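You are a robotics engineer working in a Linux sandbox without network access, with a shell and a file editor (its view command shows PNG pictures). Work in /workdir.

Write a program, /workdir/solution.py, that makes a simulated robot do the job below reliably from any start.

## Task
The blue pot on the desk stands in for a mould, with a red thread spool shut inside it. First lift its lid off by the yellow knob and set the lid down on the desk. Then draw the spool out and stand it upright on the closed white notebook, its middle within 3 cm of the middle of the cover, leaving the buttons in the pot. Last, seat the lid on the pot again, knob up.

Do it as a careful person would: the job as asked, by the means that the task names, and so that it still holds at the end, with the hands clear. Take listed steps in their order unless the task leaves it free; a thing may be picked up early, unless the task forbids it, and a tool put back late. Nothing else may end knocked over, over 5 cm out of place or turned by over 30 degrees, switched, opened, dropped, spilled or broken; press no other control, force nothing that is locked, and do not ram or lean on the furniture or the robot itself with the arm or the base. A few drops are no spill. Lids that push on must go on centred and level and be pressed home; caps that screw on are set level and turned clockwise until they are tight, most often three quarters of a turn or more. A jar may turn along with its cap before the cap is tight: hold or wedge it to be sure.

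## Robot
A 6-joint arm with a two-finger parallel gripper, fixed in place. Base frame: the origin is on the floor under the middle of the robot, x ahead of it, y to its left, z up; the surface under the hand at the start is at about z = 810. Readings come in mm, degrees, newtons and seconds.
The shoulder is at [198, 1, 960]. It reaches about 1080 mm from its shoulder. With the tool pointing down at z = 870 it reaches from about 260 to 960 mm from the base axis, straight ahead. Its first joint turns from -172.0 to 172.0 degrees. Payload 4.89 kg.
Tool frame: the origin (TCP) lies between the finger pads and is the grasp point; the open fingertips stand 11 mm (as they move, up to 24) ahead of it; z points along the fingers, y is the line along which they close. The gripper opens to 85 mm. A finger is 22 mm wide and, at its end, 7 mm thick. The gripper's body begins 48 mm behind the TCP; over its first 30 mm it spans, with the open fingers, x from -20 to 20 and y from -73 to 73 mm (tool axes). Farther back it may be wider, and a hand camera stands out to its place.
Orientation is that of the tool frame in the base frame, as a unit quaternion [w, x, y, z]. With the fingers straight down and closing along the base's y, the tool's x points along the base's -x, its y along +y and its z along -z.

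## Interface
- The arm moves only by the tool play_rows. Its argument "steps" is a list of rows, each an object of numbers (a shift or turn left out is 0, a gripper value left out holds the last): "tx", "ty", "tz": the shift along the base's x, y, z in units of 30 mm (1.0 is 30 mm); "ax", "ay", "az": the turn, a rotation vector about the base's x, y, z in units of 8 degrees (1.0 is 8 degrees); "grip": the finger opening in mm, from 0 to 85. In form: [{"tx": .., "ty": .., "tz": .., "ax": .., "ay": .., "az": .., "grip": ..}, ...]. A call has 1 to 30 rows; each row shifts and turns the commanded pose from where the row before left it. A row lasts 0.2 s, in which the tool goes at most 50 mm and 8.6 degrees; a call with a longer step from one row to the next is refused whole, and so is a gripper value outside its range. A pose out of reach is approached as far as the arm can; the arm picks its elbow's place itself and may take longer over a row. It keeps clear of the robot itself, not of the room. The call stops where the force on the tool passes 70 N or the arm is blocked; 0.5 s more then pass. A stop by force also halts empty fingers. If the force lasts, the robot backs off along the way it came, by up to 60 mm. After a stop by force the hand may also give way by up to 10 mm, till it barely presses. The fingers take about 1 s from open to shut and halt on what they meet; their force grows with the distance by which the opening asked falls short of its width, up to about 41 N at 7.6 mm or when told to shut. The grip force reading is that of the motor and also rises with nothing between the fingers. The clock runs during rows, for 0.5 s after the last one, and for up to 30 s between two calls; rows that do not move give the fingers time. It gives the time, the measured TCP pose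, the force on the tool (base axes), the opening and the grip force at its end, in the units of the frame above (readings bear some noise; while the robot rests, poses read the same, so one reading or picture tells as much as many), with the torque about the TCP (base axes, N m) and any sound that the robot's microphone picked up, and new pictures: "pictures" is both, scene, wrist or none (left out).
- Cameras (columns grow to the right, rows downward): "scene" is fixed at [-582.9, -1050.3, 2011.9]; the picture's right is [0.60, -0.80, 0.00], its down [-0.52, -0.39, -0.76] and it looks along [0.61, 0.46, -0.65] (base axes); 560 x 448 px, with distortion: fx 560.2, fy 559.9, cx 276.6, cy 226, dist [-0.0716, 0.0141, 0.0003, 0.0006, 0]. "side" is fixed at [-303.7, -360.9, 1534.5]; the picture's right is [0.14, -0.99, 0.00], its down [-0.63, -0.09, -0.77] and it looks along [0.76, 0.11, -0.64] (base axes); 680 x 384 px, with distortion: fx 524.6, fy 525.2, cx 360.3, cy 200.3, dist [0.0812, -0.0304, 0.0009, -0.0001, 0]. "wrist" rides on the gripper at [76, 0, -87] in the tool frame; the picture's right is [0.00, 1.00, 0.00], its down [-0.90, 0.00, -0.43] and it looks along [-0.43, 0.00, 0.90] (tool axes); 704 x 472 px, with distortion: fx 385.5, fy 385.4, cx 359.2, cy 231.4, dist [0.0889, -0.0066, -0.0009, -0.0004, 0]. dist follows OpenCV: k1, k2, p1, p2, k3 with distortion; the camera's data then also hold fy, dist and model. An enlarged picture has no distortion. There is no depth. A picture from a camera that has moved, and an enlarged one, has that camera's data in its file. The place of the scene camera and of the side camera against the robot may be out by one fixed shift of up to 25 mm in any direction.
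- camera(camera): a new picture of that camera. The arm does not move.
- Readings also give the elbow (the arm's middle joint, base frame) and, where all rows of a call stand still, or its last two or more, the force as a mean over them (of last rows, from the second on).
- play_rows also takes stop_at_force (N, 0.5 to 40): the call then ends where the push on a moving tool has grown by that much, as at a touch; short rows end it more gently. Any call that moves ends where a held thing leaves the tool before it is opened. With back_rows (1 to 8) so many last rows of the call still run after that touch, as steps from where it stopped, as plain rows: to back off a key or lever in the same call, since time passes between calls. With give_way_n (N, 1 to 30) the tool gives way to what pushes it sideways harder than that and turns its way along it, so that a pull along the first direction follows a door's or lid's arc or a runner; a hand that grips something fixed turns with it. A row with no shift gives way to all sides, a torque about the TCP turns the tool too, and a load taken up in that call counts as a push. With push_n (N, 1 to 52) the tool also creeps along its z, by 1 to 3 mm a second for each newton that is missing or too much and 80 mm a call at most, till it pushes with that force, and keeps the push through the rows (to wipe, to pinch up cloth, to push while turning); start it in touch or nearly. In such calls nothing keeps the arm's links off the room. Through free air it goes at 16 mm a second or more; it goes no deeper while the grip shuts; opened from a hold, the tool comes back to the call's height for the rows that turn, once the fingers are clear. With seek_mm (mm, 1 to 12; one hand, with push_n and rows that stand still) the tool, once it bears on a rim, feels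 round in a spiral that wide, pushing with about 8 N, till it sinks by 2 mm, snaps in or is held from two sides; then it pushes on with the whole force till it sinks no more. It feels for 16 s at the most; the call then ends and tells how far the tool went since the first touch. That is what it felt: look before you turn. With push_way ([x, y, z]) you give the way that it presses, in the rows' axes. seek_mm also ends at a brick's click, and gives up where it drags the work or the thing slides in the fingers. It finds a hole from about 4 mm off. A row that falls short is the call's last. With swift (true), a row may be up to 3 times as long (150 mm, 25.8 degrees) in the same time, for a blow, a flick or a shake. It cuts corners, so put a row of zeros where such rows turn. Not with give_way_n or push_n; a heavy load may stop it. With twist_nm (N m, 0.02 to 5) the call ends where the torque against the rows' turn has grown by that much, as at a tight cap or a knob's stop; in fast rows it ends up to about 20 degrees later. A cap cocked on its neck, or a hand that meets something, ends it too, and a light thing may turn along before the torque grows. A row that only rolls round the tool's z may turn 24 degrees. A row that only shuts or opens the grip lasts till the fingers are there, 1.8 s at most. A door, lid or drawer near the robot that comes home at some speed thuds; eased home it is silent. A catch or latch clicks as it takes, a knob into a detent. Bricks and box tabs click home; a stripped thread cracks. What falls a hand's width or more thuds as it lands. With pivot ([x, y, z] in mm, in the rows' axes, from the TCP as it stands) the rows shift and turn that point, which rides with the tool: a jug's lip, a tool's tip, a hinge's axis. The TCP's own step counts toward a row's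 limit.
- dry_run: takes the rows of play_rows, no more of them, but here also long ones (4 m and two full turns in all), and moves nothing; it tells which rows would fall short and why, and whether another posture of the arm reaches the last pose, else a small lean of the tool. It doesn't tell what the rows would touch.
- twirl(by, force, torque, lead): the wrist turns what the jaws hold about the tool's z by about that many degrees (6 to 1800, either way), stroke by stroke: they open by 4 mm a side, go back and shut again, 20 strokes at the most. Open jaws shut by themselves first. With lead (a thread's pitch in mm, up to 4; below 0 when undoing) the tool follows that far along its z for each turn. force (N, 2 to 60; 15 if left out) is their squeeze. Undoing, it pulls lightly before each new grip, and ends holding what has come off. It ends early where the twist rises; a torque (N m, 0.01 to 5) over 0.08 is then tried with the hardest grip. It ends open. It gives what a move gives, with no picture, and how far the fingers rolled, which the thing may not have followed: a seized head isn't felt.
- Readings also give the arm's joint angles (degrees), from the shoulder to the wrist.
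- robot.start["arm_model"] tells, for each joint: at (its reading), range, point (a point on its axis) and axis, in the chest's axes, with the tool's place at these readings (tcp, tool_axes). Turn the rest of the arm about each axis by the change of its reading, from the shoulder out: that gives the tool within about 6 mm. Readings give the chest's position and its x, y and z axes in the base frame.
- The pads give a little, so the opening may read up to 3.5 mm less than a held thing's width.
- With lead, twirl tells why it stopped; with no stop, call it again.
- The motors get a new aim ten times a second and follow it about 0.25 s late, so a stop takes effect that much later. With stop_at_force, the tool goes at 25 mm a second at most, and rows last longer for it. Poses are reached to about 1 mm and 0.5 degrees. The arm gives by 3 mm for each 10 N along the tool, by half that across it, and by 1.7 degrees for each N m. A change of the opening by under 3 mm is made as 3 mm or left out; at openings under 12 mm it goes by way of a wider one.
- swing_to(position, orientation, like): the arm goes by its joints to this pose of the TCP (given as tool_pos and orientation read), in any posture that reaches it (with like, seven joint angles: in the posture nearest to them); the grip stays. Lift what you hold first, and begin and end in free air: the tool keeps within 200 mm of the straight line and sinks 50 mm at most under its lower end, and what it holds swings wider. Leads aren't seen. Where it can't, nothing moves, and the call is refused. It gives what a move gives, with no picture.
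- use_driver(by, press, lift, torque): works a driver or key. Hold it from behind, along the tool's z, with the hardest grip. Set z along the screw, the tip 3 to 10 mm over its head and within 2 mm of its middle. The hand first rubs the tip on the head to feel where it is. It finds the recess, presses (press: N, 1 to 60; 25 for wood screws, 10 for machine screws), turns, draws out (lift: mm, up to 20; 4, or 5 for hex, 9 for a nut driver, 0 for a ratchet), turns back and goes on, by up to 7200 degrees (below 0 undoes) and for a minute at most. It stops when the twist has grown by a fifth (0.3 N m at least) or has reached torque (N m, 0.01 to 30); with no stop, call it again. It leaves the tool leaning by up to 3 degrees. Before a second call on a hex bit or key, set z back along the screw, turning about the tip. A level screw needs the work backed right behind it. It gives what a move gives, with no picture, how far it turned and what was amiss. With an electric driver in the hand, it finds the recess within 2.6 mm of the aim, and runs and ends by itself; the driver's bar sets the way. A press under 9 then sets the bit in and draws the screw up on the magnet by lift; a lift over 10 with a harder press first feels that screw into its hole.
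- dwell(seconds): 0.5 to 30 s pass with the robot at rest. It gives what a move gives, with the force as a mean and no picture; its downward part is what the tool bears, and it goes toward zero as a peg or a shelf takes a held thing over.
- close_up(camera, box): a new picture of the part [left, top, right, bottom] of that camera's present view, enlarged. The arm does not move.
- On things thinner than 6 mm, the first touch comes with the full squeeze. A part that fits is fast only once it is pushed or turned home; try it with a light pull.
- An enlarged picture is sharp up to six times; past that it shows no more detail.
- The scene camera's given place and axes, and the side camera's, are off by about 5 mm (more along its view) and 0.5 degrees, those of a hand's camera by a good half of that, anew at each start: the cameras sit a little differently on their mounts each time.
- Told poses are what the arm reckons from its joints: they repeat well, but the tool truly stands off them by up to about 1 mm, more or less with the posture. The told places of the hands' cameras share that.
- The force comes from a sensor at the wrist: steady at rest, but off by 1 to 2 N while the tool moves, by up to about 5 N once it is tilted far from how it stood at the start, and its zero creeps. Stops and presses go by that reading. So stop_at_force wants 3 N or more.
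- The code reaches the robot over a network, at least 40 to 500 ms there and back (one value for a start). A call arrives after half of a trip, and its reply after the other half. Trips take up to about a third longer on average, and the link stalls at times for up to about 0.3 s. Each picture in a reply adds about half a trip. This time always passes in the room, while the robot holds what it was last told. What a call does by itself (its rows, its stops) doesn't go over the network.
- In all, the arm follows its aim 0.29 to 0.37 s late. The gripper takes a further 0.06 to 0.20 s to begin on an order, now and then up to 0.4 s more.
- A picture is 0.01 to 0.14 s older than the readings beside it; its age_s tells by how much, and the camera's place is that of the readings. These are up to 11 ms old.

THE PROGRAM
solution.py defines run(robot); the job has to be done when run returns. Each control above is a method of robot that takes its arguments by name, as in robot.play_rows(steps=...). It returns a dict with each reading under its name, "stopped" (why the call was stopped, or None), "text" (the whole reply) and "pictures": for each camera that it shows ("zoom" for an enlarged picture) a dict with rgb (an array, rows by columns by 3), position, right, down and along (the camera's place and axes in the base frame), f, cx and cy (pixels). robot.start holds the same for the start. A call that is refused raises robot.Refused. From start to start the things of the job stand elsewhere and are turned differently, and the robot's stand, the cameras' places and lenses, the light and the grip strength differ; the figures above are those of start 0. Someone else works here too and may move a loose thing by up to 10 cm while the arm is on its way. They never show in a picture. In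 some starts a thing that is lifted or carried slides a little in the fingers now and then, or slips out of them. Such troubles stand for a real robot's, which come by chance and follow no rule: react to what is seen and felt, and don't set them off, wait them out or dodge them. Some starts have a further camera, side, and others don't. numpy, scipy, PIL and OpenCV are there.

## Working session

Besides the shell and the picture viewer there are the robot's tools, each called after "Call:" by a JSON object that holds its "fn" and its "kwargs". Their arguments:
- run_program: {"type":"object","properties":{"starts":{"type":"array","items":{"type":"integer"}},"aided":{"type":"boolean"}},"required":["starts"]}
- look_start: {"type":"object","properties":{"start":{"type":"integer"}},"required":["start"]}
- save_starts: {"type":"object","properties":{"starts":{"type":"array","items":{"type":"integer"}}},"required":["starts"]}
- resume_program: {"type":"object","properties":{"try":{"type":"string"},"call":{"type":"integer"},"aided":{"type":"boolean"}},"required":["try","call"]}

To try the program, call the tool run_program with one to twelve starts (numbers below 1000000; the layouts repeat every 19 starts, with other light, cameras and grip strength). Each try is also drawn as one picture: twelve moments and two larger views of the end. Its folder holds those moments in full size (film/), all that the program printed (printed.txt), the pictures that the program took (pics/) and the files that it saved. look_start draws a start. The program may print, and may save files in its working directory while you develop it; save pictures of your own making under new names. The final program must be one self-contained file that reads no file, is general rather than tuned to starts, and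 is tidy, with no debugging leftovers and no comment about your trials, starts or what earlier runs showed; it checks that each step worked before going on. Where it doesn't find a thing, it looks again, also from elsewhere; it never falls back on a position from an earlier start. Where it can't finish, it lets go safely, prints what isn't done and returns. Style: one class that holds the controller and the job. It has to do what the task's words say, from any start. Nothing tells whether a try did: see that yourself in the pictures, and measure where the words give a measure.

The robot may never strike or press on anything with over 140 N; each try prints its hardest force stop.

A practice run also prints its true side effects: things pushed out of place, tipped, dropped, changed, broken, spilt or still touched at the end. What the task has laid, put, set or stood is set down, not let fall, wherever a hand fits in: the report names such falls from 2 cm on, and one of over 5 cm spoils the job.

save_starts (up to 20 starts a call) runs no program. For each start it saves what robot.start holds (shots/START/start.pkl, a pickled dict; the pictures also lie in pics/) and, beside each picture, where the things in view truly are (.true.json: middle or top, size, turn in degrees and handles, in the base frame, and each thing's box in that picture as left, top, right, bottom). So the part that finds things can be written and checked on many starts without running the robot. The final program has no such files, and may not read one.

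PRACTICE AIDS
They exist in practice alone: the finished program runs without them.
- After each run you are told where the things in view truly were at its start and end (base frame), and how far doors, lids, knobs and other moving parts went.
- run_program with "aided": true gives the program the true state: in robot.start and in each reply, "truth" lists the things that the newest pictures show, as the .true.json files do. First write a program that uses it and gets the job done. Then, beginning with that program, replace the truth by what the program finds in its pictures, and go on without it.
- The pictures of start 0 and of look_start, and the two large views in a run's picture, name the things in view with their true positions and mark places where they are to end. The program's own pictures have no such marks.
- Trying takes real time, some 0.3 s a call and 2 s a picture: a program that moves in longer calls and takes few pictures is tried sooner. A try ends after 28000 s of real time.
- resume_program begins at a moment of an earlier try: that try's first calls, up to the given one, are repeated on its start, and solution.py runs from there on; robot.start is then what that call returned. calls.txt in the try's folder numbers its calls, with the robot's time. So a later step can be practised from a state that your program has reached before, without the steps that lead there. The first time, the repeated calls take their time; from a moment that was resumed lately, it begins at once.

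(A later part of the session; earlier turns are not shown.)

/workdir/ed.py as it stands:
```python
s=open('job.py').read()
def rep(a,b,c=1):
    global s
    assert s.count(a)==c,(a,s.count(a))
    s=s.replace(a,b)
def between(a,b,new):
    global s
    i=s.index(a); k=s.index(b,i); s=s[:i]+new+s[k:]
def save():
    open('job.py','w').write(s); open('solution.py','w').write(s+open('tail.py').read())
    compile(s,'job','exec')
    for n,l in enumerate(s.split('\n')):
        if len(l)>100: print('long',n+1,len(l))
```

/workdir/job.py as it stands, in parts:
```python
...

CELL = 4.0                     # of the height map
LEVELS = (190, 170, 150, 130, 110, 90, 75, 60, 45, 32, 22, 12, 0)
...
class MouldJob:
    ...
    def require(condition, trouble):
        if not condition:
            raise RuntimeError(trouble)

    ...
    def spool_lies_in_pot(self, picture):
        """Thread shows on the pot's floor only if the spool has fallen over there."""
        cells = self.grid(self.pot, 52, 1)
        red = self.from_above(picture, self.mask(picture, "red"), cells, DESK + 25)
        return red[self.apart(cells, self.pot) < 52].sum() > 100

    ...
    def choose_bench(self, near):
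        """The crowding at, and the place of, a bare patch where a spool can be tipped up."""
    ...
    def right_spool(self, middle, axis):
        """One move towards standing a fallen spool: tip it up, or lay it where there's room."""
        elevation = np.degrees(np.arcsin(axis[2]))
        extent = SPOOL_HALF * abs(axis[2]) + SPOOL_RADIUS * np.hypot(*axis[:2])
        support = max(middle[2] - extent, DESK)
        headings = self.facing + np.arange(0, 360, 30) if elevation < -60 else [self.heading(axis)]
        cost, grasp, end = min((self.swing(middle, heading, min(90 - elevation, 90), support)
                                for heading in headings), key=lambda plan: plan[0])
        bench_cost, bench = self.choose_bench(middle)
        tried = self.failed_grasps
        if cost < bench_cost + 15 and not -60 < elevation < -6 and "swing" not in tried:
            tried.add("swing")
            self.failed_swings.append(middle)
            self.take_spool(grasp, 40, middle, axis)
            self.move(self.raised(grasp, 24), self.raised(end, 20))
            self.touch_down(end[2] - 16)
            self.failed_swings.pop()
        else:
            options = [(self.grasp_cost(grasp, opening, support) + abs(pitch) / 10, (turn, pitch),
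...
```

```bash
cd /workdir; for r in 011_start6 012_start20 012_start24 012_start26 013_start26 018_start26 018_start33 023_start103; do echo "== $r: $(tail -1 runs/$r/printed.txt | cut -c1-60)"; grep -B2 -A6 -m1 "stopped in row.*held" runs/$r/log.txt | grep -E "^[0-9]" | cut -c1-190 | grep -E "spool\[|held|jaws" | head -5; done
```

```text
== 011_start6: Done: the spool stands on the notebook and the lid is seated
44 t93 stand_spool>put_on_notebook>carry [395.3, -279.4, 904.1] [-105, 0] Fz 0.9 g 27.9  thread spool[395, -280, 864]y152.0t1
45 t94 stand_spool>put_on_notebook>carry [388.5, -283.4, 958.5] [-92, 0] Fz 0.3 g 26.5 stopped in row 4: the held thing left th thread spool[417, -286, 843]y76.0t90
46 t96 let_go>jaws [388.6, -283.4, 958.5] [-92, 0] Fz 0.5 g 42.5 
== 012_start20: Not done: standing the spool on the notebook, seating the li
43 t97 stand_spool>draw_spool>jaws [408.1, -424.7, 877.0] [-58, 0] Fz 0.6 g 27.6 
44 t98 g>stand_spool>draw_spool [408.3, -424.5, 967.0] [-58, 0] Fz -0.4 g 26.4 stopped in row 5: the held thing left th thread spool[407, -429, 835]y-143.0t0
45 t100 let_go>jaws [408.3, -424.5, 967.0] [-58, 0] Fz -0.5 g 42.4 
== 012_start24: Not done: standing the spool on the notebook, seating the li
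42 t86 stand_spool>draw_spool>jaws [514.8, -390.0, 878.2] [-32, 0] Fz 0.4 g 28.1 
43 t88 g>stand_spool>draw_spool [514.6, -389.6, 1009.1] [-32, 0] Fz -0.5 g 28.1  thread spool[515, -390, 969]y-135.0t1
44 t90 stand_spool>put_on_notebook>carry [491.4, -335.4, 1012.2] [-61, 0] Fz -0.1 g 25.7 stopped in row 7: the held thing left th thread spool[531, -405, 830]y169.0t86
45 t92 let_go>jaws [491.4, -335.3, 1012.5] [-61, 0] Fz 0.1 g 41.6  thread spool[498, -391, 828]y-27.0t90
== 012_start26: Not done: standing the spool on the notebook, seating the li
42 t84 stand_spool>draw_spool>jaws [408.0, -425.4, 877.2] [-33, 0] Fz -0.2 g 27.6  thread spool[409, -426, 837]y-135.0t1
43 t87 g>stand_spool>draw_spool [409.3, -425.4, 1009.4] [-33, 0] Fz -1.1 g 24.1 stopped in row 6: the held thing left th thread spool[405, -441, 830]y146.0t94 pot[410, -424, 875]y-135.0t0
44 t88 let_go>jaws [409.3, -425.4, 1009.4] [-33, 0] Fz -0.8 g 40.2  thread spool[405, -442, 828]y152.0t90
== 013_start26: Done: the spool stands on the notebook and the lid is seated
42 t86 stand_spool>draw_spool>jaws [408.8, -426.1, 878.0] [-109, 0] Fz 2.4 g 27.3 
43 t88 g>stand_spool>draw_spool [408.7, -426.4, 958.9] [-109, 0] Fz -0.8 g 26.2 stopped in row 3: the held thing left th
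== 018_start26: Done: the spool stands on the notebook and the lid is seated
43 t88 draw_spool>grip>jaws [409.3, -425.3, 876.8] [-109, 0] Fz 3.1 g 27.6 
44 t91 g>stand_spool>draw_spool [358.9, -315.1, 905.0] [-105, 0] Fz 0.2 g 26.2 stopped in row 11: the held thing left t thread spool[370, -319, 850]y-124.0t0
45 t92 let_go>jaws [358.8, -315.2, 904.9] [-105, 0] Fz 0.5 g 42.3 
== 018_start33: Done: the spool stands on the notebook and the lid is seated
44 t91 draw_spool>grip>jaws [515.8, -389.7, 877.2] [-109, 0] Fz 2.3 g 27.6 
45 t94 g>stand_spool>draw_spool [467.4, -279.6, 904.7] [-106, 0] Fz -0.1 g 26.0 stopped in row 11: the held thing left t thread spool[464, -279, 850]y-134.0t0
46 t95 let_go>jaws [467.4, -279.7, 904.6] [-106, 0] Fz -0.1 g 42.0 
== 023_start103: Done: the spool stands on the notebook and the lid is seated
43 t96 draw_spool>grip>jaws [515.3, -389.2, 876.2] [-84, 0] Fz 3.1 g 28.1  thread spool[515, -390, 837]y-135.0t1
44 t99 g>stand_spool>draw_spool [467.1, -278.5, 904.2] [-90, 0] Fz 0.3 g 26.8 stopped in row 11: the held thing left t thread spool[466, -280, 850]y-136.0t0
45 t100 let_go>jaws [467.1, -278.5, 904.2] [-90, 0] Fz 0.3 g 42.4 
```

```bash
cd /workdir; for f in p1 p2 p3 p4 p5 p6 p7 aided1; do echo "=== $f"; cat $f.py | head -60; done | cut -c1-170 | head -260
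```

```text
=== p1
from ed import rep, between, save
rep('''        self.held = False
        self.failed_grasps = set()
        self.pot = self.lid = self.book = self.parking = None
''','''        self.held = 0                  # the least opening at which the load is still in the hand
        self.failed_grasps = set()
        self.pot = self.lid = self.spool = self.book = self.parking = None
''')
between('''    def holding(self):''','''    def touch_down''','''    def grip(self, opening, least, most):
        """Close the fingers on a thing whose width lies between the two limits."""
        self.require(least < self.jaws(opening) < most, "the fingers did not close on the thing")
        self.held = least

    def holding(self):
        if "left the tool" in (self.reply["stopped"] or "") or self.reply["grip_width"] < self.held:
            self.held = 0
        return self.held > 0

''')
rep('''        self.jaws(min(self.reply["grip_width"] + 16, 85))
        self.held = False
''','''        self.jaws(min(self.reply["grip_width"] + 16, 85))
        self.held = 0
''')
between('''    def let_go(self):''','''    # ------------------------------------------------------------------ camera geometry''','''    def let_go(self):
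        """After a trouble: set down whatever is held, open and rise."""
        in_pot = self.pot is not None and self.apart(self.pose, self.pot) < POT_RADIUS
        if self.holding():
            self.feel(self.raised(self.pose, DESK + FINGER_TIP - self.pose[2]), stride=5)
        if self.held or not in_pot:    # a hand that opens wide within the rim wedges in it
            self.jaws(min(self.reply["grip_width"] + (3 if in_pot else 16), 85))
        self.held = 0
        if self.pose[2] < CRUISE - 60:
            self.play([self.backed(self.pose, 30)], 15)
        self.play([self.overhead(self.pose), self.at(self.pose, CRUISE, self.pose[3])], 30)

''')
rep('''        self.require(19 < self.jaws(0) < 26, "the fingers did not close on the knob")
        self.held = True
''','''        self.grip(0, 18, 26)
''')
rep('''        self.require(opening - 20 < self.jaws(0) < opening - 5,
                     "the fingers did not close on the spool")
        self.held = True
''','''        self.grip(0, opening - 20, opening - 5)
''')
rep('''        self.move(self.at(place, floor + 2, yaw), stride=2)
        self.press(3)
        self.require(self.jaws(26) > 26.9, "the fingers did not close on the spool")
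        self.held = True
        self.move(self.raised(self.pose, 12), *route, stride=45)
        self.require(self.reply["grip_width"] > 26.6, "the spool did not come along")
''','''        self.move(self.at(place, floor + 1, yaw), stride=2)
        self.jaws(30.5)                # the knuckles draw in, and the hand can sink further
        self.press(4)
        self.grip(26, 26.7, 30)
        self.move(self.raised(self.pose, 12), *route, stride=45)
        self.require(self.holding(), "the spool did not come along")
''')
rep('''        self.things[from_pot < POT_RADIUS] = POT_RIM
=== p2
from ed import rep, between, save
rep('''        self.failed_grasps = set()
''','''        self.failed_grasps = set()
        self.hopeless = False
''')
rep('''    def threads_in(self, picture):''','''    def spool_lies_in_pot(self, picture):
        """Thread shows on the pot's floor only if the spool has fallen over there."""
        cells = self.grid(self.pot, 52, 1)
        red = self.from_above(picture, self.mask(picture, "red"), cells, DESK + 25)
        return red[self.apart(cells, self.pot) < 52].sum() > 100

    def threads_in(self, picture):''')
rep('''        if top is None:
            return False
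''','''        if top is None:
            self.hopeless = self.spool_lies_in_pot(picture)
            self.require(not self.hopeless, "the spool lies in the pot, deeper than the hand goes")
            return False
''')
between('''    def attempt(self''','''    def run(self):''','''    def attempt(self, step, tries):
        """Do a step, starting it afresh after each trouble.  False if it never worked."""
        for _ in range(tries):
            try:
                step()
                return True
            except Exception as trouble:
                print(f"{step.__name__.replace('_', ' ')}: {trouble}")
            try:
                self.let_go()
            except self.robot.Refused as trouble:
                print(f"let go: {trouble}")
            if self.hopeless:
                break
        return False

''')
save()
=== p3
from ed import rep, between, save
rep('''        self.cells = self.heights = self.bare = self.things = None
''','''        self.overview = self.cells = self.heights = self.bare = self.things = None
''')
rep('''        self.require(self.find_notebook(self.survey(views), self.pot, 600),
                     "the notebook was not found")
''','''        self.overview = self.survey(views)
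        self.require(self.find_notebook(self.overview, self.pot, 600), "the notebook was not found")
''')
rep('''            self.map_desk(pictures + views)
            self.heights[self.apart(self.cells, middle) < SPOOL_RADIUS + 4] = DESK
''','''            pictures += views
            self.map_desk(self.overview + pictures)
''')
rep('''        picture = self.travel(self.backed(grasp, 45), grip=opening, look=True)
        self.require(self.thread_misfit([picture], middle)(middle, axis) < 0.45,
''','''        near = self.backed(grasp, 45)
        self.travel(self.overhead(near), grip=opening)
        self.require(not self.feel(near, force=5, stride=5), "the hand met something on its way")
        self.require(self.thread_misfit([self.look()], middle)(middle, axis) < 0.45,
''')
rep("self.grip(0, opening - 20, opening - 5)","self.grip(0, 13, opening - 5)")
rep("(self.stand_spool, 8,","(self.stand_spool, 12,")
rep('''        fit = (self.room() > 45) & self.in_reach(self.cells) & (self.from_wall(self.cells) > 130)
        fit &= self.apart(self.cells, self.lid) > LID_RADIUS + 45
''','''        fit = (self.room() > 45) & self.in_reach(self.cells) & (self.from_wall(self.cells) > 130)
        for thing in (self.lid, self.pot):
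            fit &= self.apart(self.cells, thing) > LID_RADIUS + 45
''')
save()
=== p4
from ed import rep, between, save
rep('''    def learn_desk_colour(self, pictures):''','''    def pale_and_dark(self, picture):
        """The smooth pale pixels and the dark ones, among those less red than the desk."""
        redness, _, brightness = self.tones(picture)
        cool = redness < self.desk_colour[0] - 0.1
        smooth = np.hypot(*np.gradient(brightness)) < 0.05
        brightness -= self.desk_colour[2]
        return cool & smooth & (brightness > 0.15), cool & (brightness < -0.2)

    def bare_cover(self, picture):
        """The pixels that show the notebook's cover, once its place is known."""
        region = np.zeros(picture["rgb"].shape[:2], np.uint8)
        if self.book is not None:
            places = self.cells[self.on_notebook(self.cells)]
            pixels = self.project(picture, np.c_[places, np.full(len(places), COVER)])
            cv2.fillConvexPoly(region, cv2.convexHull(pixels.astype(np.int32)), 1)
        return region & self.pale_and_dark(picture)[0]

    def learn_desk_colour(self, pictures):''')
rep('''            redness, _, brightness = self.tones(picture)
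            slope = np.hypot(*np.gradient(brightness))
            cool = redness < self.desk_colour[0] - 0.1
            hidden = self.mask(picture, "blue") | self.mask(picture, "red")
            shown = (hidden == 0) & ~(cool & (brightness < self.desk_colour[2] - 0.2))
            pale = cool & (brightness > self.desk_colour[2] + 0.15) & (slope < 0.05)
''','''            pale, dark = self.pale_and_dark(picture)
            shown = (self.mask(picture, "blue") | self.mask(picture, "red") | dark) == 0
''')
rep('''        """Bound the height of everything on the desk: space is free on a ray to bare desk."""
''','''        """Bound the height of everything: space is free on a ray to the bare desk or cover."""
''')
rep('''        masks = [self.bare_desk(picture) for picture in pictures]
        for level in LEVELS:
            for picture, mask in zip(pictures, masks):
                self.heights[self.from_above(picture, mask, self.cells, DESK + level) > 0.5] = level
''','''        masks = [(self.bare_desk(picture), self.bare_cover(picture)) for picture in pictures]
        for level in LEVELS:
            for picture, (desk, cover) in zip(pictures, masks):
                free = desk | cover if DESK + level > COVER else desk
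                self.heights[self.from_above(picture, free, self.cells, DESK + level) > 0.5] = level
''')
rep('''        self.require(self.find_notebook(self.overview, self.pot, 600), "the notebook was not found")
''','''        self.require(self.find_notebook(self.overview, self.pot, 600), "the notebook was not found")
        self.map_desk(self.overview)
''')
save()
=== p5
from ed import rep, between, save
between('''    def grasp_cost(self''','''    def take_spool(''','''    def grasp_cost(self, pose, opening, support):
        """The crowding at a grasp and on the way in, with more weight on the tall things."""
        if abs(pose[3] - self.heading(pose)) > 140:
            return np.inf
        stretch = max(self.apart(self.backed(pose, WRIST), [0, 0]) - REACH[1], 0)
        return stretch + sum(self.crowding(way, opening, margin=3, support=support)
                             + 3 * self.crowding(way, opening, margin=12, support=DESK + 105)
                             for way in (pose, self.backed(pose, 45)))

''')
rep('''FINGER_TIP = 24.4 ''','''WRIST = 242.0                  # the wrist's middle, behind the TCP
FINGER_TIP = 24.4 ''')
rep("pose[:3] - 242 * turn.apply(UP)","pose[:3] - WRIST * turn.apply(UP)")
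rep('''        self.play([self.overhead(self.pose), self.at(self.pose, CRUISE, self.pose[3])], 30)
''','''        self.play([self.overhead(self.pose)], 30)
        self.play([self.at(self.pose, CRUISE, self.pose[3])], 30)
''')
save()
=== p6
from ed import rep, between, save
rep("if cost < bench_cost + 3 and","if cost < bench_cost + 15 and")
rep('''            _, (turn, pitch), grasp, opening = min(options, key=lambda option: option[0])
''','''            cost, (turn, pitch), grasp, opening = min(options, key=lambda option: option[0])
            self.hopeless = cost > 600
            self.require(not self.hopeless, "the spool lies where the hand does not fit")
''')
save()
=== p7
from ed import rep, between, save
rep('''        if np.mean(np.abs(gaps(best)) < 1.5) < 0.25:
            return None
        return eye + (knob - eye) * best[0], np.degrees(np.arctan(np.hypot(*best[1:])))
''','''        place, tilt = eye + (knob - eye) * best[0], np.degrees(np.arctan(np.hypot(*best[1:])))
        plausible = DESK + 15 < place[2] < KNOB_SEATED + 20 and tilt < 35
        return (place, tilt) if plausible and np.mean(np.abs(gaps(best)) < 1.5) > 0.25 else None
''')
rep('''        """The knob's place and the lid's tilt, from the knob's ray and the lid's edge."""
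''','''        """The knob's place and the lid's tilt, from the knob's ray and the lid's edge, or None."""
''')
rep('''        knob, edge = self.knob_in(picture), self.edge_in_hand(picture)
        self.require(knob is not None and edge is not None
''','''        knob, edge = self.knob_in(picture), self.edge_in_hand(picture)
        self.require(knob is not None
''')
rep('''        if edge is None or self.apart(edge, edge_at_rest) > 7 or not self.pot_is_below(picture):
''','''        if (edge is None or edge_at_rest is None or self.apart(edge, edge_at_rest) > 7
                or not self.pot_is_below(picture)):
''')
save()
=== aided1
import numpy as np, cv2, json
from scipy.spatial.transform import Rotation as Rot

def down(yaw):
    c,s=np.cos(np.radians(yaw)),np.sin(np.radians(yaw))
    return np.array([[-c,-s,0],[-s,c,0],[0,0,-1.]])

class A:
    def __init__(s,robot):
        s.r=robot; s.last=robot.start; s.grip=85; s.cp=s.pos(); s.cR=s.R(); s.quiet=False
    def pos(s): return np.array(s.last['tool_pos'],float)
    def R(s):
        w,x,y,z=s.last['orientation']; return Rot.from_quat([x,y,z,w]).as_matrix()
    def show(s,tag):
        l=s.last
        print(tag,l['tool_pos'],np.round(np.degrees(Rot.from_matrix(s.R()@s.cR.T).as_rotvec()),1),'F',l['ft_force'],'T',l['wrist_torque'],'g',l['grip_width'],l['gripper_f
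    def move(s,p,R=None,step=30,grip=None,tag=None,**k):
        p=np.array(p,float); d=p-s.cp
        rv=np.zeros(3) if R is None else np.degrees(Rot.from_matrix(R@s.cR.T).as_rotvec())
        n=int(max(1,np.ceil(np.linalg.norm(d)/step),np.ceil(np.linalg.norm(rv)/8)))
        row=dict(zip(['tx','ty','tz','ax','ay','az'],[float(x) for x in np.r_[d/30/n,rv/8/n]]))
        if grip is not None: row['grip']=grip
        rows=[row]*n
        while rows:
            s.last=s.r.play_rows(steps=rows[:30],**k); rows=rows[30:]
            if s.last['stopped']: break
        if s.last['stopped'] and d@d>0:
            s.cp=s.cp+d*((s.pos()-s.cp)@d)/(d@d)
        else: s.cp=p
        if R is not None: s.cR=R
        if tag is not None: s.show(tag)
```

```bash
cd /workdir; ls runs | head -70 | tr '\n' ' '; for r in 001 002 003 004 005; do for d in runs/${r}_*; do echo "== $d"; head -c 2500 $d/printed.txt; done; done
```

```text
002_start6 003_start6 004_start6 005_start6 006_start6 007_start0 007_start1 007_start11 007_start13 007_start16 007_start17 007_start2 007_start3 007_start4 007_start5 007_start7 007_start8 008_start17 009_start11 010_start0 010_start1 011_start12 011_start16 011_start17 011_start18 011_start2 011_start3 011_start4 011_start5 011_start6 011_start7 011_start8 011_start9 012_start19 012_start20 012_start21 012_start22 012_start23 012_start24 012_start25 012_start26 012_start27 012_start28 012_start29 012_start30 013_start20 013_start24 013_start26 013_start6 014_start26 015_start26 016_start22 017_start26 018_start19 018_start26 018_start31 018_start32 018_start33 018_start34 018_start35 018_start36 019_start37 019_start38 019_start39 019_start40 019_start41 019_start55 020_start41 020_start42 020_start43 == runs/001_*
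== runs/002_start6
 2.0 [343.7, -304.0, 1045.1] [0.001, 0.382, 0.924, 0.002] F [-0.3, -0.5, 0.1] T [0.08, -0.05, 0.02] g 85.3 0.0 None [-65.9, -12.0, 0.0, 115.0, 102.9, 89.7, -21.0] []
 3.3 [374.4, -318.8, 1044.3] [-0.002, 0.382, 0.924, -0.002] F [-0.4, -0.3, 0.4] T [0.04, -0.09, 0.0] g 85.3 0.0 None [-62.7, -7.1, 0.0, 111.2, 104.1, 90.3, -17.8] []
 5.1 [444.0, -390.1, 1045.9] [0.001, 0.386, 0.923, 0.001] F [-0.1, 0.1, 0.0] T [-0.03, -0.04, -0.02] g 85.3 0.1 None [-59.7, 6.8, 0.0, 97.2, 104.0, 89.9, -14.3] []
 6.4 [444.1, -390.2, 1010.3] [0.0, 0.381, 0.925, 0.001] F [0.0, 0.0, 0.0] T [-0.01, -0.01, 0.01] g 50.3 0.0 None [-59.7, 8.1, 0.0, 101.0, 109.1, 89.9, -14.9] []
 8.5 [443.3, -389.4, 981.8] [0.0, 0.381, 0.925, 0.001] F [-0.1, 0.3, 0.6] T [-0.04, -0.02, 0.02] g 50.3 0.1 None [-59.7, 9.4, 0.0, 103.9, 113.4, 89.9, -14.9] []
jaw 10.5 [443.5, -390.3, 985.9] [0.003, 0.381, 0.925, -0.002] F [-0.7, 0.5, 10.3] T [0.0, -0.07, 0.01] g 22.1 32.8 None [-59.7, 9.2, 0.0, 103.7, 113.3, 90.0, -14.8] []
lift 11.6 [443.6, -390.4, 985.9] [0.002, 0.381, 0.925, -0.002] F [-0.4, 0.8, 4.7] T [-0.03, -0.1, 0.01] g 22.1 32.8 None [-59.7, 9.2, 0.0, 103.7, 113.2, 90.0, -14.9] []
lift 12.6 [443.6, -390.3, 987.0] [0.001, 0.381, 0.925, -0.002] F [0.2, 0.2, -0.4] T [-0.04, 0.02, -0.02] g 22.1 32.0 None [-59.6, 9.2, 0.0, 103.4, 112.8, 90.2, -14.8] []
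lift 13.8 [443.7, -390.6, 990.3] [0.001, 0.381, 0.925, -0.002] F [-0.1, -0.3, -0.3] T [0.04, -0.01, 0.0] g 22.4 7.4 None [-59.6, 9.0, 0.0, 103.1, 112.4, 90.2, -14.8] []
lift 14.9 [443.4, -390.2, 993.3] [0.001, 0.381, 0.925, -0.002] F [0.1, -0.1, -0.7] T [0.01, -0.01, -0.02] g 22.1 33.8 None [-59.6, 8.9, 0.0, 102.8, 111.9, 90.2, -14.8] []
 16.3 [444.3, -389.4, 1020.1] [0.0, 0.381, 0.925, -0.002] F [0.1, -0.1, -0.8] T [0.01, 0.01, -0.01] g 22.1 33.1 None [-59.5, 7.6, 0.0, 100.1, 107.9, 90.2, -14.7] []
 19.6 [710.1, -173.6, 1020.2] [0.001, 0.381, 0.925, -0.003] F [-0.2, -0.6, -0.2] T [0.07, -0.06, 0.01] g 22.1 32.8 None [-26.3, 24.5, 0.0, 77.9, 102.5, 90.3, 18.5] []
 21.5 [711.7, -173.7, 875.5] [0.001, 0.381, 0.925, -0.002] F [-0.2, -0.6, 0.0] T [0.08, -0.03, 0.02] g 22.1 32.8 None [-26.3, 32.0, 0.0, 89.2, 121.3, 90.3, 18.5] []
 23.8 [711.6, -173.6, 861.6] [0.002, 0.381, 0.925, -0.003] F [-0.2, -0.3, 0.8] T [0.01, -0.07, 0.03] g 22.1 32.7 stopped in row 8: the force on the tool changed by as much as was asked; the commanded pose now lies on the row's line, as far along as the tool got [-26.3, 33.0, 0.0, 89.9, 123.1, 90.3, 18.6] []
jaw 25.5 [711.1, -173.2, 861.== runs/003_start6
 33.2 [444.0, -390.1, 1000.4] [-0.003, 0.386, 0.923, 0.0] F [-0.3, -0.3, 0.1] T [0.06, -0.07, 0.02] g 36.4 0.0 None [-59.5, 8.8, 0.0, 101.7, 110.2, 90.3, -14.1] []
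 34.6 [444.3, -390.5, 930.2] [0.003, 0.381, 0.925, 0.002] F [-0.2, -1.3, 0.5] T [0.16, -0.03, 0.02] g 36.4 0.1 None [-59.8, 12.9, 0.0, 108.1, 121.1, 89.7, -15.0] []
 36.9 [443.9, -389.5, 900.0] [0.0, 0.381, 0.925, -0.002] F [-0.4, -0.4, 0.4] T [0.06, -0.07, 0.01] g 36.4 0.0 None [-59.5, 15.1, 0.0, 110.5, 125.8, 90.2, -14.7] []
 38.6 [444.1, -389.8, 895.8] [-0.004, 0.385, 0.923, 0.0] F [-0.3, -0.6, 0.2] T [0.09, -0.05, 0.01] g 36.4 0.0 None [-59.5, 15.7, 0.0, 110.3, 125.7, 90.3, -14.1] []
 39.8 [444.0, -389.7, 892.1] [0.002, 0.382, 0.924, 0.001] F [0.0, -0.5, 1.0] T [0.08, -0.01, 0.02] g 36.4 0.1 None [-59.7, 15.8, 0.0, 111.0, 126.9, 89.8, -14.8] []
 41.2 [443.8, -390.6, 887.5] [0.002, 0.383, 0.924, 0.001] F [-0.2, -0.1, 0.5] T [0.03, -0.06, 0.01] g 36.4 0.1 None [-59.7, 16.3, 0.0, 111.2, 127.6, 89.8, -14.8] []
 42.5 [444.8, -390.0, 884.7] [0.0, 0.383, 0.924, -0.003] F [-0.7, -0.9, 0.5] T [0.11, -0.12, 0.0] g 36.4 0.0 None [-59.4, 16.6, 0.0, 111.3, 128.1, 90.3, -14.5] []
 43.8 [443.7, -390.2, 883.3] [-0.004, 0.383, 0.924, 0.0] F [0.0, -1.1, 0.5] T [0.13, -0.04, 0.01] g 36.0 0.0 stopped in row 3: the force on the tool changed by as much as was asked; the commanded pose now lies on the row's line, as far along as the tool got [-59.5, 16.8, 0.0, 111.1, 127.5, 90.3, -14.6] []
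jaw 46.0 [443.7, -390.2, 883.3] [-0.004, 0.383, 0.924, 0.0] F [-0.1, -0.5, 0.7] T [0.06, -0.03, 0.02] g 0.0 26.5 None [-59.5, 16.8, 0.0, 111.1, 127.6, 90.3, -14.6] []
 47.7 [444.1, -389.7, 892.8] [-0.004, 0.383, 0.924, 0.0] F [-0.1, -0.4, -0.1] T [0.06, -0.03, 0.0] g 0.0 26.8 None [-59.5, 16.0, 0.0, 110.5, 126.1, 90.3, -14.5] []
 51.4 [444.3, -389.4, 1030.5] [-0.004, 0.383, 0.924, 0.0] F [-0.4, -0.2, -0.1] T [0.05, -0.06, -0.02] g 0.0 26.7 None [-59.4, 7.5, 0.0, 98.5, 105.7, 90.3, -14.5] []
== runs/004_start6
yaw -45 cmd 880.0 [443.6, -390.4, 882.2] [ 0.1  0.3 -0.2] F [-0.5, -0.8, 4.7] T [0.18, -0.03, 0.01] g 34.3 0.0  
yaw -41 cmd 880.0 [444.5, -390.3, 882.1] [ 0.1  0.2 -0.5] F [-0.7, -0.2, 5.0] T [0.09, -0.1, 0.01] g 34.3 0.0  
yaw -37 cmd 880.0 [444.4, -390.4, 881.2] [ 0.   0.4 -0.3] F [-0.4, -0.4, 3.4] T [0.12, -0.06, 0.02] g 34.3 0.2  
yaw -33 cmd 878.0 [444.3, -390.2, 879.9] [ 0.1  0.3 -0.2] F [-0.7, -0.1, 5.4] T [0.08, -0.09, 0.02] g 34.3 0.1  
yaw -29 cmd 878.0 [444.3, -390.4, 880.3] [-0.   0.4 -0.4] F [-0.4, 0.2, 6.1] T [0.04, -0.05, 0.01] g 34.3 0.2  
yaw -25 cmd 880.0 [444.4, -390.2, 881.9] [-0.   0.4 -0.4] F [-0.4, 0.0, 4.6] T [0.03, -0.04, 0.0] g 34.3 0.0  
yaw -21 cmd 880.0 [444.7, -390.5, 882.3] [-0.2  0.3 -0.3] F [-0.2, -0.1, 5.2] T [0.05, -0.05, 0.01] g 34.3 0.0  
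yaw -17 cmd 880.0 [444.5, -390.3, 882.3] [-0.2  0.3 -0.5] F [-0.4, 0.5, 5.3] T [-0.02, -0.08, 0.03] g 34.3 0.1  
yaw -13 cmd 880.0 [444.3, -390.2, 881.6] [-0.1  0.4 -0.2] F [-0.1, -0.1, 4.9] T [0.09, 0.01, 0.02] g 34.3 0.0  
yaw 0 cmd 880.0 [444.6, -390.0, 881.5] [-0.3  0.3 -0.2] F [0.1, 0.2, 3.9] T [0.02, 0.03, 0.0] g 34.3 0.0  
yaw 15 cmd 880.0 [444.4, -390.0, 881.3] [-0.3  0.3 -0.3] F [0.1, -0.4, 3.4] T [0.04, 0.01, 0.02] g 34.3 0.1  
yaw 30 cmd 880.0 [444.5, -390.0, 882.1] [-0.4  0.2 -0.3] F [-0.2, 0.4, 4.7] T [-0.01, -0.01, 0.01] g 34.3 0.2  
yaw 45 cmd 878.0 [444.4, -390.1, 879.5] [-0.5  0.  -0.3] F [-0.5, -0.1, 4.3] T [0.05, -0.06, 0.02] g 34.3 0.2  
yaw -60 cmd 878.0 [444.6, -390.0, 880.2] [ 0.1  0.1 -0.3] F [-0.5, 0.5, 5.9] T [0.02, -0.06, 0.01] g 34.3 0.0  
yaw -75 cmd 880.0 [444.5, -389.9, 882.2] [ 0.1  0.1 -0.2] F [-0.7, 0.0, 5.5] T [0.06, -0.06, 0.01] g 34.3 0.0  
yaw -90 cmd 880.0 [444.3, -390.0, 881.6] [ 0.2  0.  -0.2] F [-1.1, -0.4, 4.3] T [0.13, -0.14, 0.03] g 34.3 0.0  
== runs/005_start6
desk 836.0 [589.9, -269.8, 836.2] [ 0.2  0.2 -0.2] F [-0.2, -0.3, 0.5] T [0.05, -0.03, 0.01] g 28.6 0.0  
desk 835.0 [590.1, -269.9, 835.1] [ 0.2  0.2 -0.2] F [0.1, -0.7, 0.1] T [0.12, 0.02, 0.01] g 28.6 0.0  
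desk 834.0 [590.0, -269.9, 834.4] [ 0.2  0.2 -0.2] F [-0.2, -0.9, 1.2] T [0.14, -0.03, 0.0] g 28.6 0.0  
desk 833.0 [590.0, -269.9, 834.4] [ 0.   0.1 -0.2] F [-0.7, -0.5, 3.1] T [0.14, -0.05, 0.01] g 28.6 0.0  
desk 832.0 [590.0, -269.9, 834.4] [ 0.   0.1 -0.2] F [-1.0, 0.0, 5.2] T [0.13, -0.02, 0.01] g 28.6 0.0  
desk 831.0 [590.0, -269.9, 834.4] [ 0.   0.1 -0.2] F [-1.5, 0.5, 7.8] T [0.12, -0.01, 0.0] g 28.6 0.0  
desk 830.0 [590.0, -269.9, 834.3] [ 0.   0.1 -0.2] F [-2.2, 0.6, 9.9] T [0.18, -0.02, 0.01] g 28.6 0.1  
      [('thread', [444.0, -390.0, 838.0], 1, [817.0, 860.0]), ('pot', [444.0, -390.0, 875.0], 0, [810.0, 941.0])]
cmd 884 [443.3, -390.0, 884.4] [ 0.   0.1 -0.2] F [-0.1, -0.3, 0.8] T [0.04, -0.03, 0.02] g 33.3 0.0  
      [('thread', [444.0, -390.0, 838.0], 1, [817.0, 860.0]), ('pot', [444.0, -390.0, 875.0], 0, [810.0, 941.0])]
cmd 882 [443.6, -390.0, 882.4] [ 0.   0.  -0.2] F [-0.2, -0.4, 0.4] T [0.05, -0.04, 0.02] g 33.3 0.1  
      [('thread', [444.0, -390.0, 838.0], 1, [817.0, 860.0]), ('pot', [444.0, -390.0, 875.0], 0, [810.0, 941.0])]
cmd 880 [443.5, -390.1, 880.5] [ 0.   0.  -0.2] F [-0.7, -0.3, 0.4] T [0.05, -0.09, 0.02] g 33.3 0.0  
      [('thread', [444.0, -390.0, 838.0], 1, [817.0, 860.0]), ('pot', [444.0, -390.0, 875.0], 0, [810.0, 941.0])]
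cmd 878 [443.3, -390.1, 879.1] [ 0.   0.  -0.2] F [-0.2, -0.4, 2.5] T [0.05, -0.03, -0.01] g 33.3 0.0  
      [('thread', [444.0, -390.0, 838.0], 1, [817.0, 860.0]), ('pot', [444.0, -390.0, 875.0], 0, [810.0, 941.0])]
cmd 876 [443.3, -390.1, 879.0] [ 0.   0.1 -0.2] F [-0.6, 0.1, 5.9] T [0.06, -0.05, 0.0] g 33.3 0.1  
      [('thread', [444.0, -390.0, 838.0], 1, [817.0, 860.0]), ('pot', [444.0, -390.0, 875.0], 0, [810.0, 941.0])]
cmd 874 [443.4, -390.2, 878.9] [ 0.   0.  -0.2] F [-1.1, 1.2, 10.9] T [0.02, -0.05, 0.0] g 33.3 0.5  
      [('thread', [444.0, -390.0, 838.0], 1, [816.0, 860.0]), ('pot', [444.0, -390.0, 875.0], 0, [810.0, 941.0])]
cmd 872 [443.5, -390.4, 878.9] [-0.  -0.1 -0.2] F [-1.5, 1.7, 15.2] T [0.07, -0.02, 0.0] g 33.3 0.3  
      [('thread', [445.0, -390.0, 838.0], 1, [816.0, 860.0]), ('pot', [444.0, -390.0, 875.0], 0, [810.0, 941.0])]
cmd 870 [443.8, -390.6, 878.9] [-0.  -0.1 -0.2] F [-2.1, 2.7, 20.3] T [0.08, -0.05, -0.01] g 33.3 0.5  
      [('thread', [445.0, -391.head: cannot open 'runs/001_*/printed.txt' for reading: No such file or directory
```

```bash
cd /workdir; for d in runs/006_* runs/008_* runs/009_* runs/014_* runs/015_* runs/016_* runs/017_*; do echo "== $d"; head -c 900 $d/printed.txt; sed -n '/^def _rest/,$p' $d/solution.py | head -50 | cut -c1-160; grep '^#' $d/log.txt 2>/dev/null | head -24 | cut -c1-150; done
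```

```text
== runs/006_start6
cmd 884 [443.7, -390.0, 884.3] [ 0.1  0.2 -0.3] F [-0.4, -0.1, 0.7] T [0.03, -0.07, 0.01] g 33.3 0.0  
cmd 878 [443.9, -390.5, 879.1] [ 0.1  0.2 -0.3] F [-0.3, -0.5, 2.5] T [0.03, -0.01, 0.0] g 33.3 0.0  
jaw [443.9, -390.4, 878.1] [ 0.2  0.2 -0.3] F [-0.5, 0.1, 0.3] T [-0.02, -0.08, 0.0] g 27.9 17.2  
      [('thread', [444.0, -390.0, 838.0], 1, [816.0, 860.0])]
cmd 880 [443.8, -390.2, 879.8] [ 0.2  0.2 -0.3] F [-0.7, -0.4, 0.6] T [0.04, -0.13, -0.01] g 27.9 17.3  
      [('thread', [444.0, -390.0, 840.0], 1, [818.0, 862.0])]
cmd 882 [444.0, -390.3, 881.7] [ 0.2  0.2 -0.3] F [-0.2, -0.2, 0.0] T [0.0, -0.06, 0.01] g 27.9 17.4  
      [('thread', [444.0, -390.0, 842.0], 1, [820.0, 864.0])]
cmd 885 [443.9, -390.4, 884.9] [ 0.2  0.2 -0.3] F [-0.8, -0.4, -0.1] T [0.04, -0.13, -0.02] g 27.9 17.0  
      [('thread', [444.0, -390.0, 845.0], 1, [823.0, 867.0])]
cmd 890 [444.1, -390.5, 890.4] [ 0== runs/008_start17
g [286.1, 629.7, 866.4] [-0.2  0.  -0.2] F [0.4, -0.2, 0.8] T [0.03, 0.04, 0.01] g 27.2 29.1  
over [367.8, 628.2, 880.7] [-0.1  0.1 -0.2] F [0.2, -0.2, 0.2] T [0.04, 0.01, 0.01] g 27.2 28.9  
dn [368.0, 628.2, 866.4] [-0.2  0.  -0.2] F [0.2, -0.3, 1.3] T [0.07, 0.04, 0.01] g 27.2 28.7 stopped in row 7: the force on 
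== runs/009_start11
== runs/014_start26
Traceback (most recent call last):
  File "solution.py", line 1143, in run
    try: _main(job)
         ~~~~~^^^^^
  File "solution.py", line 1175, in _main
    job.move(job.at(job.pot, 900, -32.5), stride=5, look=True)
    ~~~~~~~~^^^^^^^^^^^^^^^^^^^^^^^^^^^^^^^^^^^^^^^^^^^^^^^^^^
  File "solution.py", line 145, in move
    self.require(arrived, f"a move ended early ({self.reply['stopped']})")
    ~~~~~~~~~~~~^^^^^^^^^^^^^^^^^^^^^^^^^^^^^^^^^^^^^^^^^^^^^^^^^^^^^^^^^^
  File "solution.py", line 104, in require
    raise RuntimeError(trouble)
RuntimeError: a move ended early (None)
def _restore(job, run):
    st, _ = _pickle.load(open(f'/workdir/runs/{run}/log.pkl', 'rb'))
    for k in ('mount','lid_radius','pot','lid','book','parking','desk_colour','facing','wall','cells','heights','bare','things'):
        setattr(job, k, st[k])
    job.pose[3] = job.wrap(job.pose[3]); job.measured[3] = job.pose[3]
def _T(job, name):
    for t in job.reply.get('truth') or []:
        if t['name'] == name: return t
def _say(job, *a):
    with np.printoptions(precision=1, suppress=True, linewidth=200):
        job.robot.w('#', *a)
def _rest(job):
    job.read(job.robot.play_rows(steps=[{}, {}, {}]), 0.0)
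    return job.reply['ft_force']
def _main(job):
    _restore(job, '012_start26')
    job.pot = np.array([409.8, -423.1])
    for opening in (34, 30, 20, 0):
        job.move(job.at(job.pot, 900, -32.5), grip=opening); job.jaws(opening)
        f0 = np.array(_rest(job))
        job.feel(job.at(job.pot, 860, -32.5), force=3, stride=1)
        out = []
        for d in (2, 2, 2, 2, 3):
            job.press(d); f = np.array(_rest(job)) - f0
            out.append(f'z{job.measured[2]:.1f} F{f[2]:.0f} g{job.reply["grip_width"]}')
            if f[2] > 28: break
        job.move(job.at(job.pot, 900, -32.5), stride=5, look=True)
        _say(job, opening, *out, 'pot', (_T(job, 'pot') or {}).get('centre'))
== runs/015_start26
def _restore(job, run):
    st, _ = _pickle.load(open(f'/workdir/runs/{run}/log.pkl', 'rb'))
    for k in ('mount','lid_radius','pot','lid','book','parking','desk_colour','facing','wall','cells','heights','bare','things'):
        setattr(job, k, st[k])
    job.pose[3] = job.wrap(job.pose[3]); job.measured[3] = job.pose[3]
def _T(job, name):
    for t in job.reply.get('truth') or []:
        if t['name'] == name: return t
def _say(job, *a):
    with np.printoptions(precision=1, suppress=True, linewidth=200):
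        job.robot.w('#', *a)
def _rest(job):
    job.read(job.robot.play_rows(steps=[{}, {}, {}]), 0.0)
    return job.reply['ft_force']
def _main(job):
    _restore(job, '012_start26')
    job.pot = np.array([409.8, -423.6]); yaw = -32.5
    def probe(pose, opening):
        job.move(pose, grip=opening, stride=10); job.jaws(opening)
        job.feel(job.raised(pose, 855 - pose[2]), force=3, stride=1.5)
        job.press(2); f = np.array(_rest(job)); m = job.measured.copy()
        job.move(job.raised(job.pose, 8), stride=5); job.move(job.raised(job.pose, 905 - job.pose[2]), stride=10, look=True)
        t = _T(job, 'pot')
        side = (m[:2] - job.pot) @ job.towards(yaw + 90)
        _say(job, opening, 'roll', round(m[5], 1), 'side', round(side, 1), 'z', m[2], 'F', f, 'pot', t and (t['centre'], t['tilt']))
    for opening in (30, 20, 0):
        probe(job.at(job.pot, 895, yaw), opening)
    for roll, side in ((4, 10), (4, 13), (8, 15), (8, 18), (12, 20), (12, 23)):
        pose = job.at(job.pot + side * job.towards(yaw + 90), 895, yaw); pose[5] = roll
        probe(pose, 34)
# 30 roll -0.1 side -0.6 z 877.4 F [-0.4  0.9  4.5] pot ([410.0, -424.0, 875.0], 0)
# 20 roll 0.3 side -0.3 z 876.5 F [-0.7  0.5  4.8] pot ([409.0, -424.0, 875.0], 0)
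# 0 roll 0.1 side 0.1 z 873.3 F [-1.5  0.1  4.8] pot ([409.0, -423.0, 875.0], 0)
# 34 roll 4.2 side 9.9 z 891.5 F [-0.7  0.7  4.5] pot ([409.0, -423.0, 875.0], 0)
# 34 roll 4.1 side 12.1 z 880.5 F [-0.8 -0.7  3.5] pot ([412.0, -418.0, 875.0], 0)
# 34 roll 7.7 side 15.2 z 882.3 F [0.  1.  4.4] pot ([411.0, -419.0, 875.0], 0)
# 34 roll 7.5 side 17.6 z 881.9 F [-0.7  1.2  3.9] pot ([413.0, -416.0, 875.0], 0)
# 34 roll 11.8 side 19.5 z 886.0 F [-0.3  1.5  4.2] pot ([411.0, -419.0, 875.0], 0)
# 34 roll 12.0 side 22.6 z 886.2 F [-0.4  1.3  4.9] pot ([413.0, -416.0, 875.0], 0)
== runs/016_start22
def _restore(job, run):
    st, _ = _pickle.load(open(f'/workdir/runs/{run}/log.pkl', 'rb'))
    for k in ('mount','lid_radius','pot','lid','book','parking','desk_colour','facing','wall','cells','heights','bare','things'):
        setattr(job, k, st[k])
    job.pose[3] = job.wrap(job.pose[3]); job.measured[3] = job.pose[3]
def _T(job, name):
    for t in job.reply.get('truth') or []:
        if t['name'] == name: return t
def _say(job, *a):
    with np.printoptions(precision=1, suppress=True, linewidth=200):
        job.robot.w('#', *a)
def _rest(job):
    job.read(job.robot.play_rows(steps=[{}, {}, {}]), 0.0)
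    return job.reply['ft_force']
def _main(job):
    _restore(job, '012_start22')
    job.move(job.raised(job.pose, 3), stride=2, look=True)
    base = job.pose.copy(); base[2] = 877.8
    for target in (26, 22, 0):
        for h in (0.5, 2, 3, 4):
            job.jaws(32)
            job.move(job.raised(base, h), stride=2)
            job.read(job.robot.play_rows(steps=[{'grip': target}, {}, {}]), 0.0)
            g, F, z0 = job.reply['grip_width'], job.reply['gripper_force'], job.measured[2]
            t0 = _T(job, 'thread spool')
            ok = job.play([job.raised(job.pose, 3)], 3)
            t = _T(job, 'thread spool'); g1 = job.reply['grip_width']; z1 = job.measured[2]
            _say(job, target, h, 'z', z0, 'g', g, 'F', F, t0['centre'][2], '->', ok, round(z1 - z0, 1), g1, t['centre'], t['tilt'])
            if ok: job.move(job.raised(job.pose, -3), stride=2)
            if not ok or g1 < 26.6: job.jaws(32); job.move(job.raised(job.pose, 3)); break
# 26 0.5 z 878.4 g 27.6 F 17.2 838.0 -> True 3.0 27.6 [444.0, -390.0, 841.0] 1
# 26 2 z 879.5 g 26.0 F 0.1 835.0 -> True 2.9 26.0 [445.0, -391.0, 835.0] 0
# 22 0.5 z 880.7 g 22.0 F 0.0 836.0 -> True 2.9 22.0 [445.0, -392.0, 835.0] 0
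# 0 0.5 z 884.2 g 0.0 F 17.1 838.0 -> True 0.3 0.0 [441.0, -395.0, 838.0] 14
== runs/017_start26
def _restore(job, run):
    st, _ = _pickle.load(open(f'/workdir/runs/{run}/log.pkl', 'rb'))
    for k in ('mount','lid_radius','pot','lid','book','parking','desk_colour','facing','wall','cells','heights','bare','things'):
        setattr(job, k, st[k])
    job.pose[3] = job.wrap(job.pose[3]); job.measured[3] = job.pose[3]
def _T(job, name):
    for t in job.reply.get('truth') or []:
        if t['name'] == name: return t
def _say(job, *a):
    with np.printoptions(precision=1, suppress=True, linewidth=200):
        job.robot.w('#', *a)
def _rest(job):
    job.read(job.robot.play_rows(steps=[{}, {}, {}]), 0.0)
    return job.reply['ft_force']
def _main(job):
    _restore(job, '012_start26')
    job.pot = np.array([409.8, -423.6])
    job.move(job.at(job.pot, 888, -40), grip=31, stride=15); job.jaws(31)
    def probe(yaw, pitch=0):
        pose = job.at(job.pot, 885, yaw, pitch); pose[:2] -= 62 * np.sin(np.radians(pitch)) * job.towards(yaw)
        job.move(pose, stride=5)
        job.feel(job.raised(pose, -14), force=3, stride=1); z0 = job.measured[2]
        job.press(2); m = job.measured.copy(); F = job.reply['ft_force'][2]
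        job.move(job.raised(job.pose, 885 - job.pose[2]), stride=5)
        return f'{m[3]:.1f}/{m[4]:.0f}: {z0:.1f} {m[2]:.1f} F{F:.0f};'
    _say(job, job.reply['grip_width'], *[probe(y) for y in (-44, -40, -37, -35, -33.5, -32, -30.5, -29, -27, -24)])
    _say(job, *[probe(-32.5, p) for p in (-5, 5)])
    job.move(job.raised(job.pose, 30), look=True); _say(job, _T(job, 'pot'))
# 30.8 -44.0/-0: 880.2 880.0 F4; -40.1/-0: 879.9 879.8 F4; -37.1/-0: 879.2 879.1 F5; -35.2/0: 878.4 878.4 F5; -33.1/-0: 878.0 877.9 F5; -32.2/0: 877.4
# -32.7/-5: 878.7 878.7 F5; -32.2/5: 878.3 878.2 F4;
# {'name': 'pot', 'centre': [410.0, -424.0, 875.0], 'size': [136.0, 133.0, 131.0], 'yaw': -135.0, 'tilt': 0, 'foot_top_z': [810.0, 941.0]}
```

```bash
cd /workdir; cat > e4.py <<'EOF'
from ed import *
rep('''        bench_cost, bench = self.choose_bench(middle)
''','''        bench_cost, bench = self.choose_bench(middle)
        self.insist(min(cost, bench_cost) < CROWDED, "there is no room to tip the spool up")
''')
rep('''            self.hopeless = cost > 600
            self.require(not self.hopeless, "the spool lies where the hand does not fit")
''','''            self.insist(cost < CROWDED, "the spool lies where the hand does not fit")
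''')
rep('''            self.hopeless = self.spool_lies_in_pot(picture)
            self.require(not self.hopeless, "the spool lies in the pot, deeper than the hand goes")
''','''            self.insist(not self.spool_lies_in_pot(picture),
                        "the spool lies in the pot, deeper than the hand goes")
''')
rep('''            raise RuntimeError(trouble)

''','''            raise RuntimeError(trouble)

    def insist(self, condition, trouble):
        """Like require, for a trouble that another try can't mend."""
        self.hopeless = not condition
        self.require(condition, trouble)

''')
rep('''CELL = 4.0 ''','''CROWDED = 600.0                # a grasp's cost from which the hand is taken not to fit
CELL = 4.0 ''')
save()
EOF
python3 e4.py; diff job_022.py job.py
```

```text
32a33
> CROWDED = 600.0                # a grasp's cost from which the hand is taken not to fit
58a60
>         self.failed_swings = []        # places at which the spool could not be tipped up
107a110,114
>     def insist(self, condition, trouble):
>         """Like require, for a trouble that another try can't mend."""
>         self.hopeless = not condition
>         self.require(condition, trouble)
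> 
481,482c488,489
<     def survey(self, pictures=()):
<         """Look over the desk from its front and from over the pot, and map it."""
---
>     def survey(self, pictures=(), off_wall=290):
>         """Look over the desk from over the pot and from along its front, and map it."""
484c491
<         front = self.pot - (290 - self.from_wall(self.pot)) * self.towards(self.facing)
---
>         front = self.pot - (off_wall - self.from_wall(self.pot)) * self.towards(self.facing)
823,824c830,831
<             self.hopeless = self.spool_lies_in_pot(picture)
<             self.require(not self.hopeless, "the spool lies in the pot, deeper than the hand goes")
---
>             self.insist(not self.spool_lies_in_pot(picture),
>                         "the spool lies in the pot, deeper than the hand goes")
852c859,860
<         if abs(pose[3] - self.heading(pose)) > 140:
---
>         if (abs(pose[3] - self.heading(pose)) > 140
>                 or self.apart(self.backed(pose, WRIST), [0, 0]) > REACH[1] + 20):
854,857c862,864
<         stretch = max(self.apart(self.backed(pose, WRIST), [0, 0]) - REACH[1], 0)
<         return stretch + sum(self.crowding(way, opening, margin=3, support=support)
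<                              + 3 * self.crowding(way, opening, margin=12, support=DESK + 105)
<                              for way in (pose, self.backed(pose, 45)))
---
>         return sum(self.crowding(way, opening, margin=3, support=support)
>                    + 3 * self.crowding(way, opening, margin=12, support=DESK + 105)
>                    for way in (pose, self.backed(pose, 45)))
888a896,897
>         for place in self.failed_swings:
>             fit &= self.apart(self.cells, place) > 40
909a919
>         self.insist(min(cost, bench_cost) < CROWDED, "there is no room to tip the spool up")
912a923
>             self.failed_swings.append(middle)
915a927
>             self.failed_swings.pop()
925,926c937
<             self.hopeless = cost > 600
<             self.require(not self.hopeless, "the spool lies where the hand does not fit")
---
>             self.insist(cost < CROWDED, "the spool lies where the hand does not fit")
943c954
<         pictures = self.survey()
---
>         pictures = self.survey(self.survey(), off_wall=400)
```

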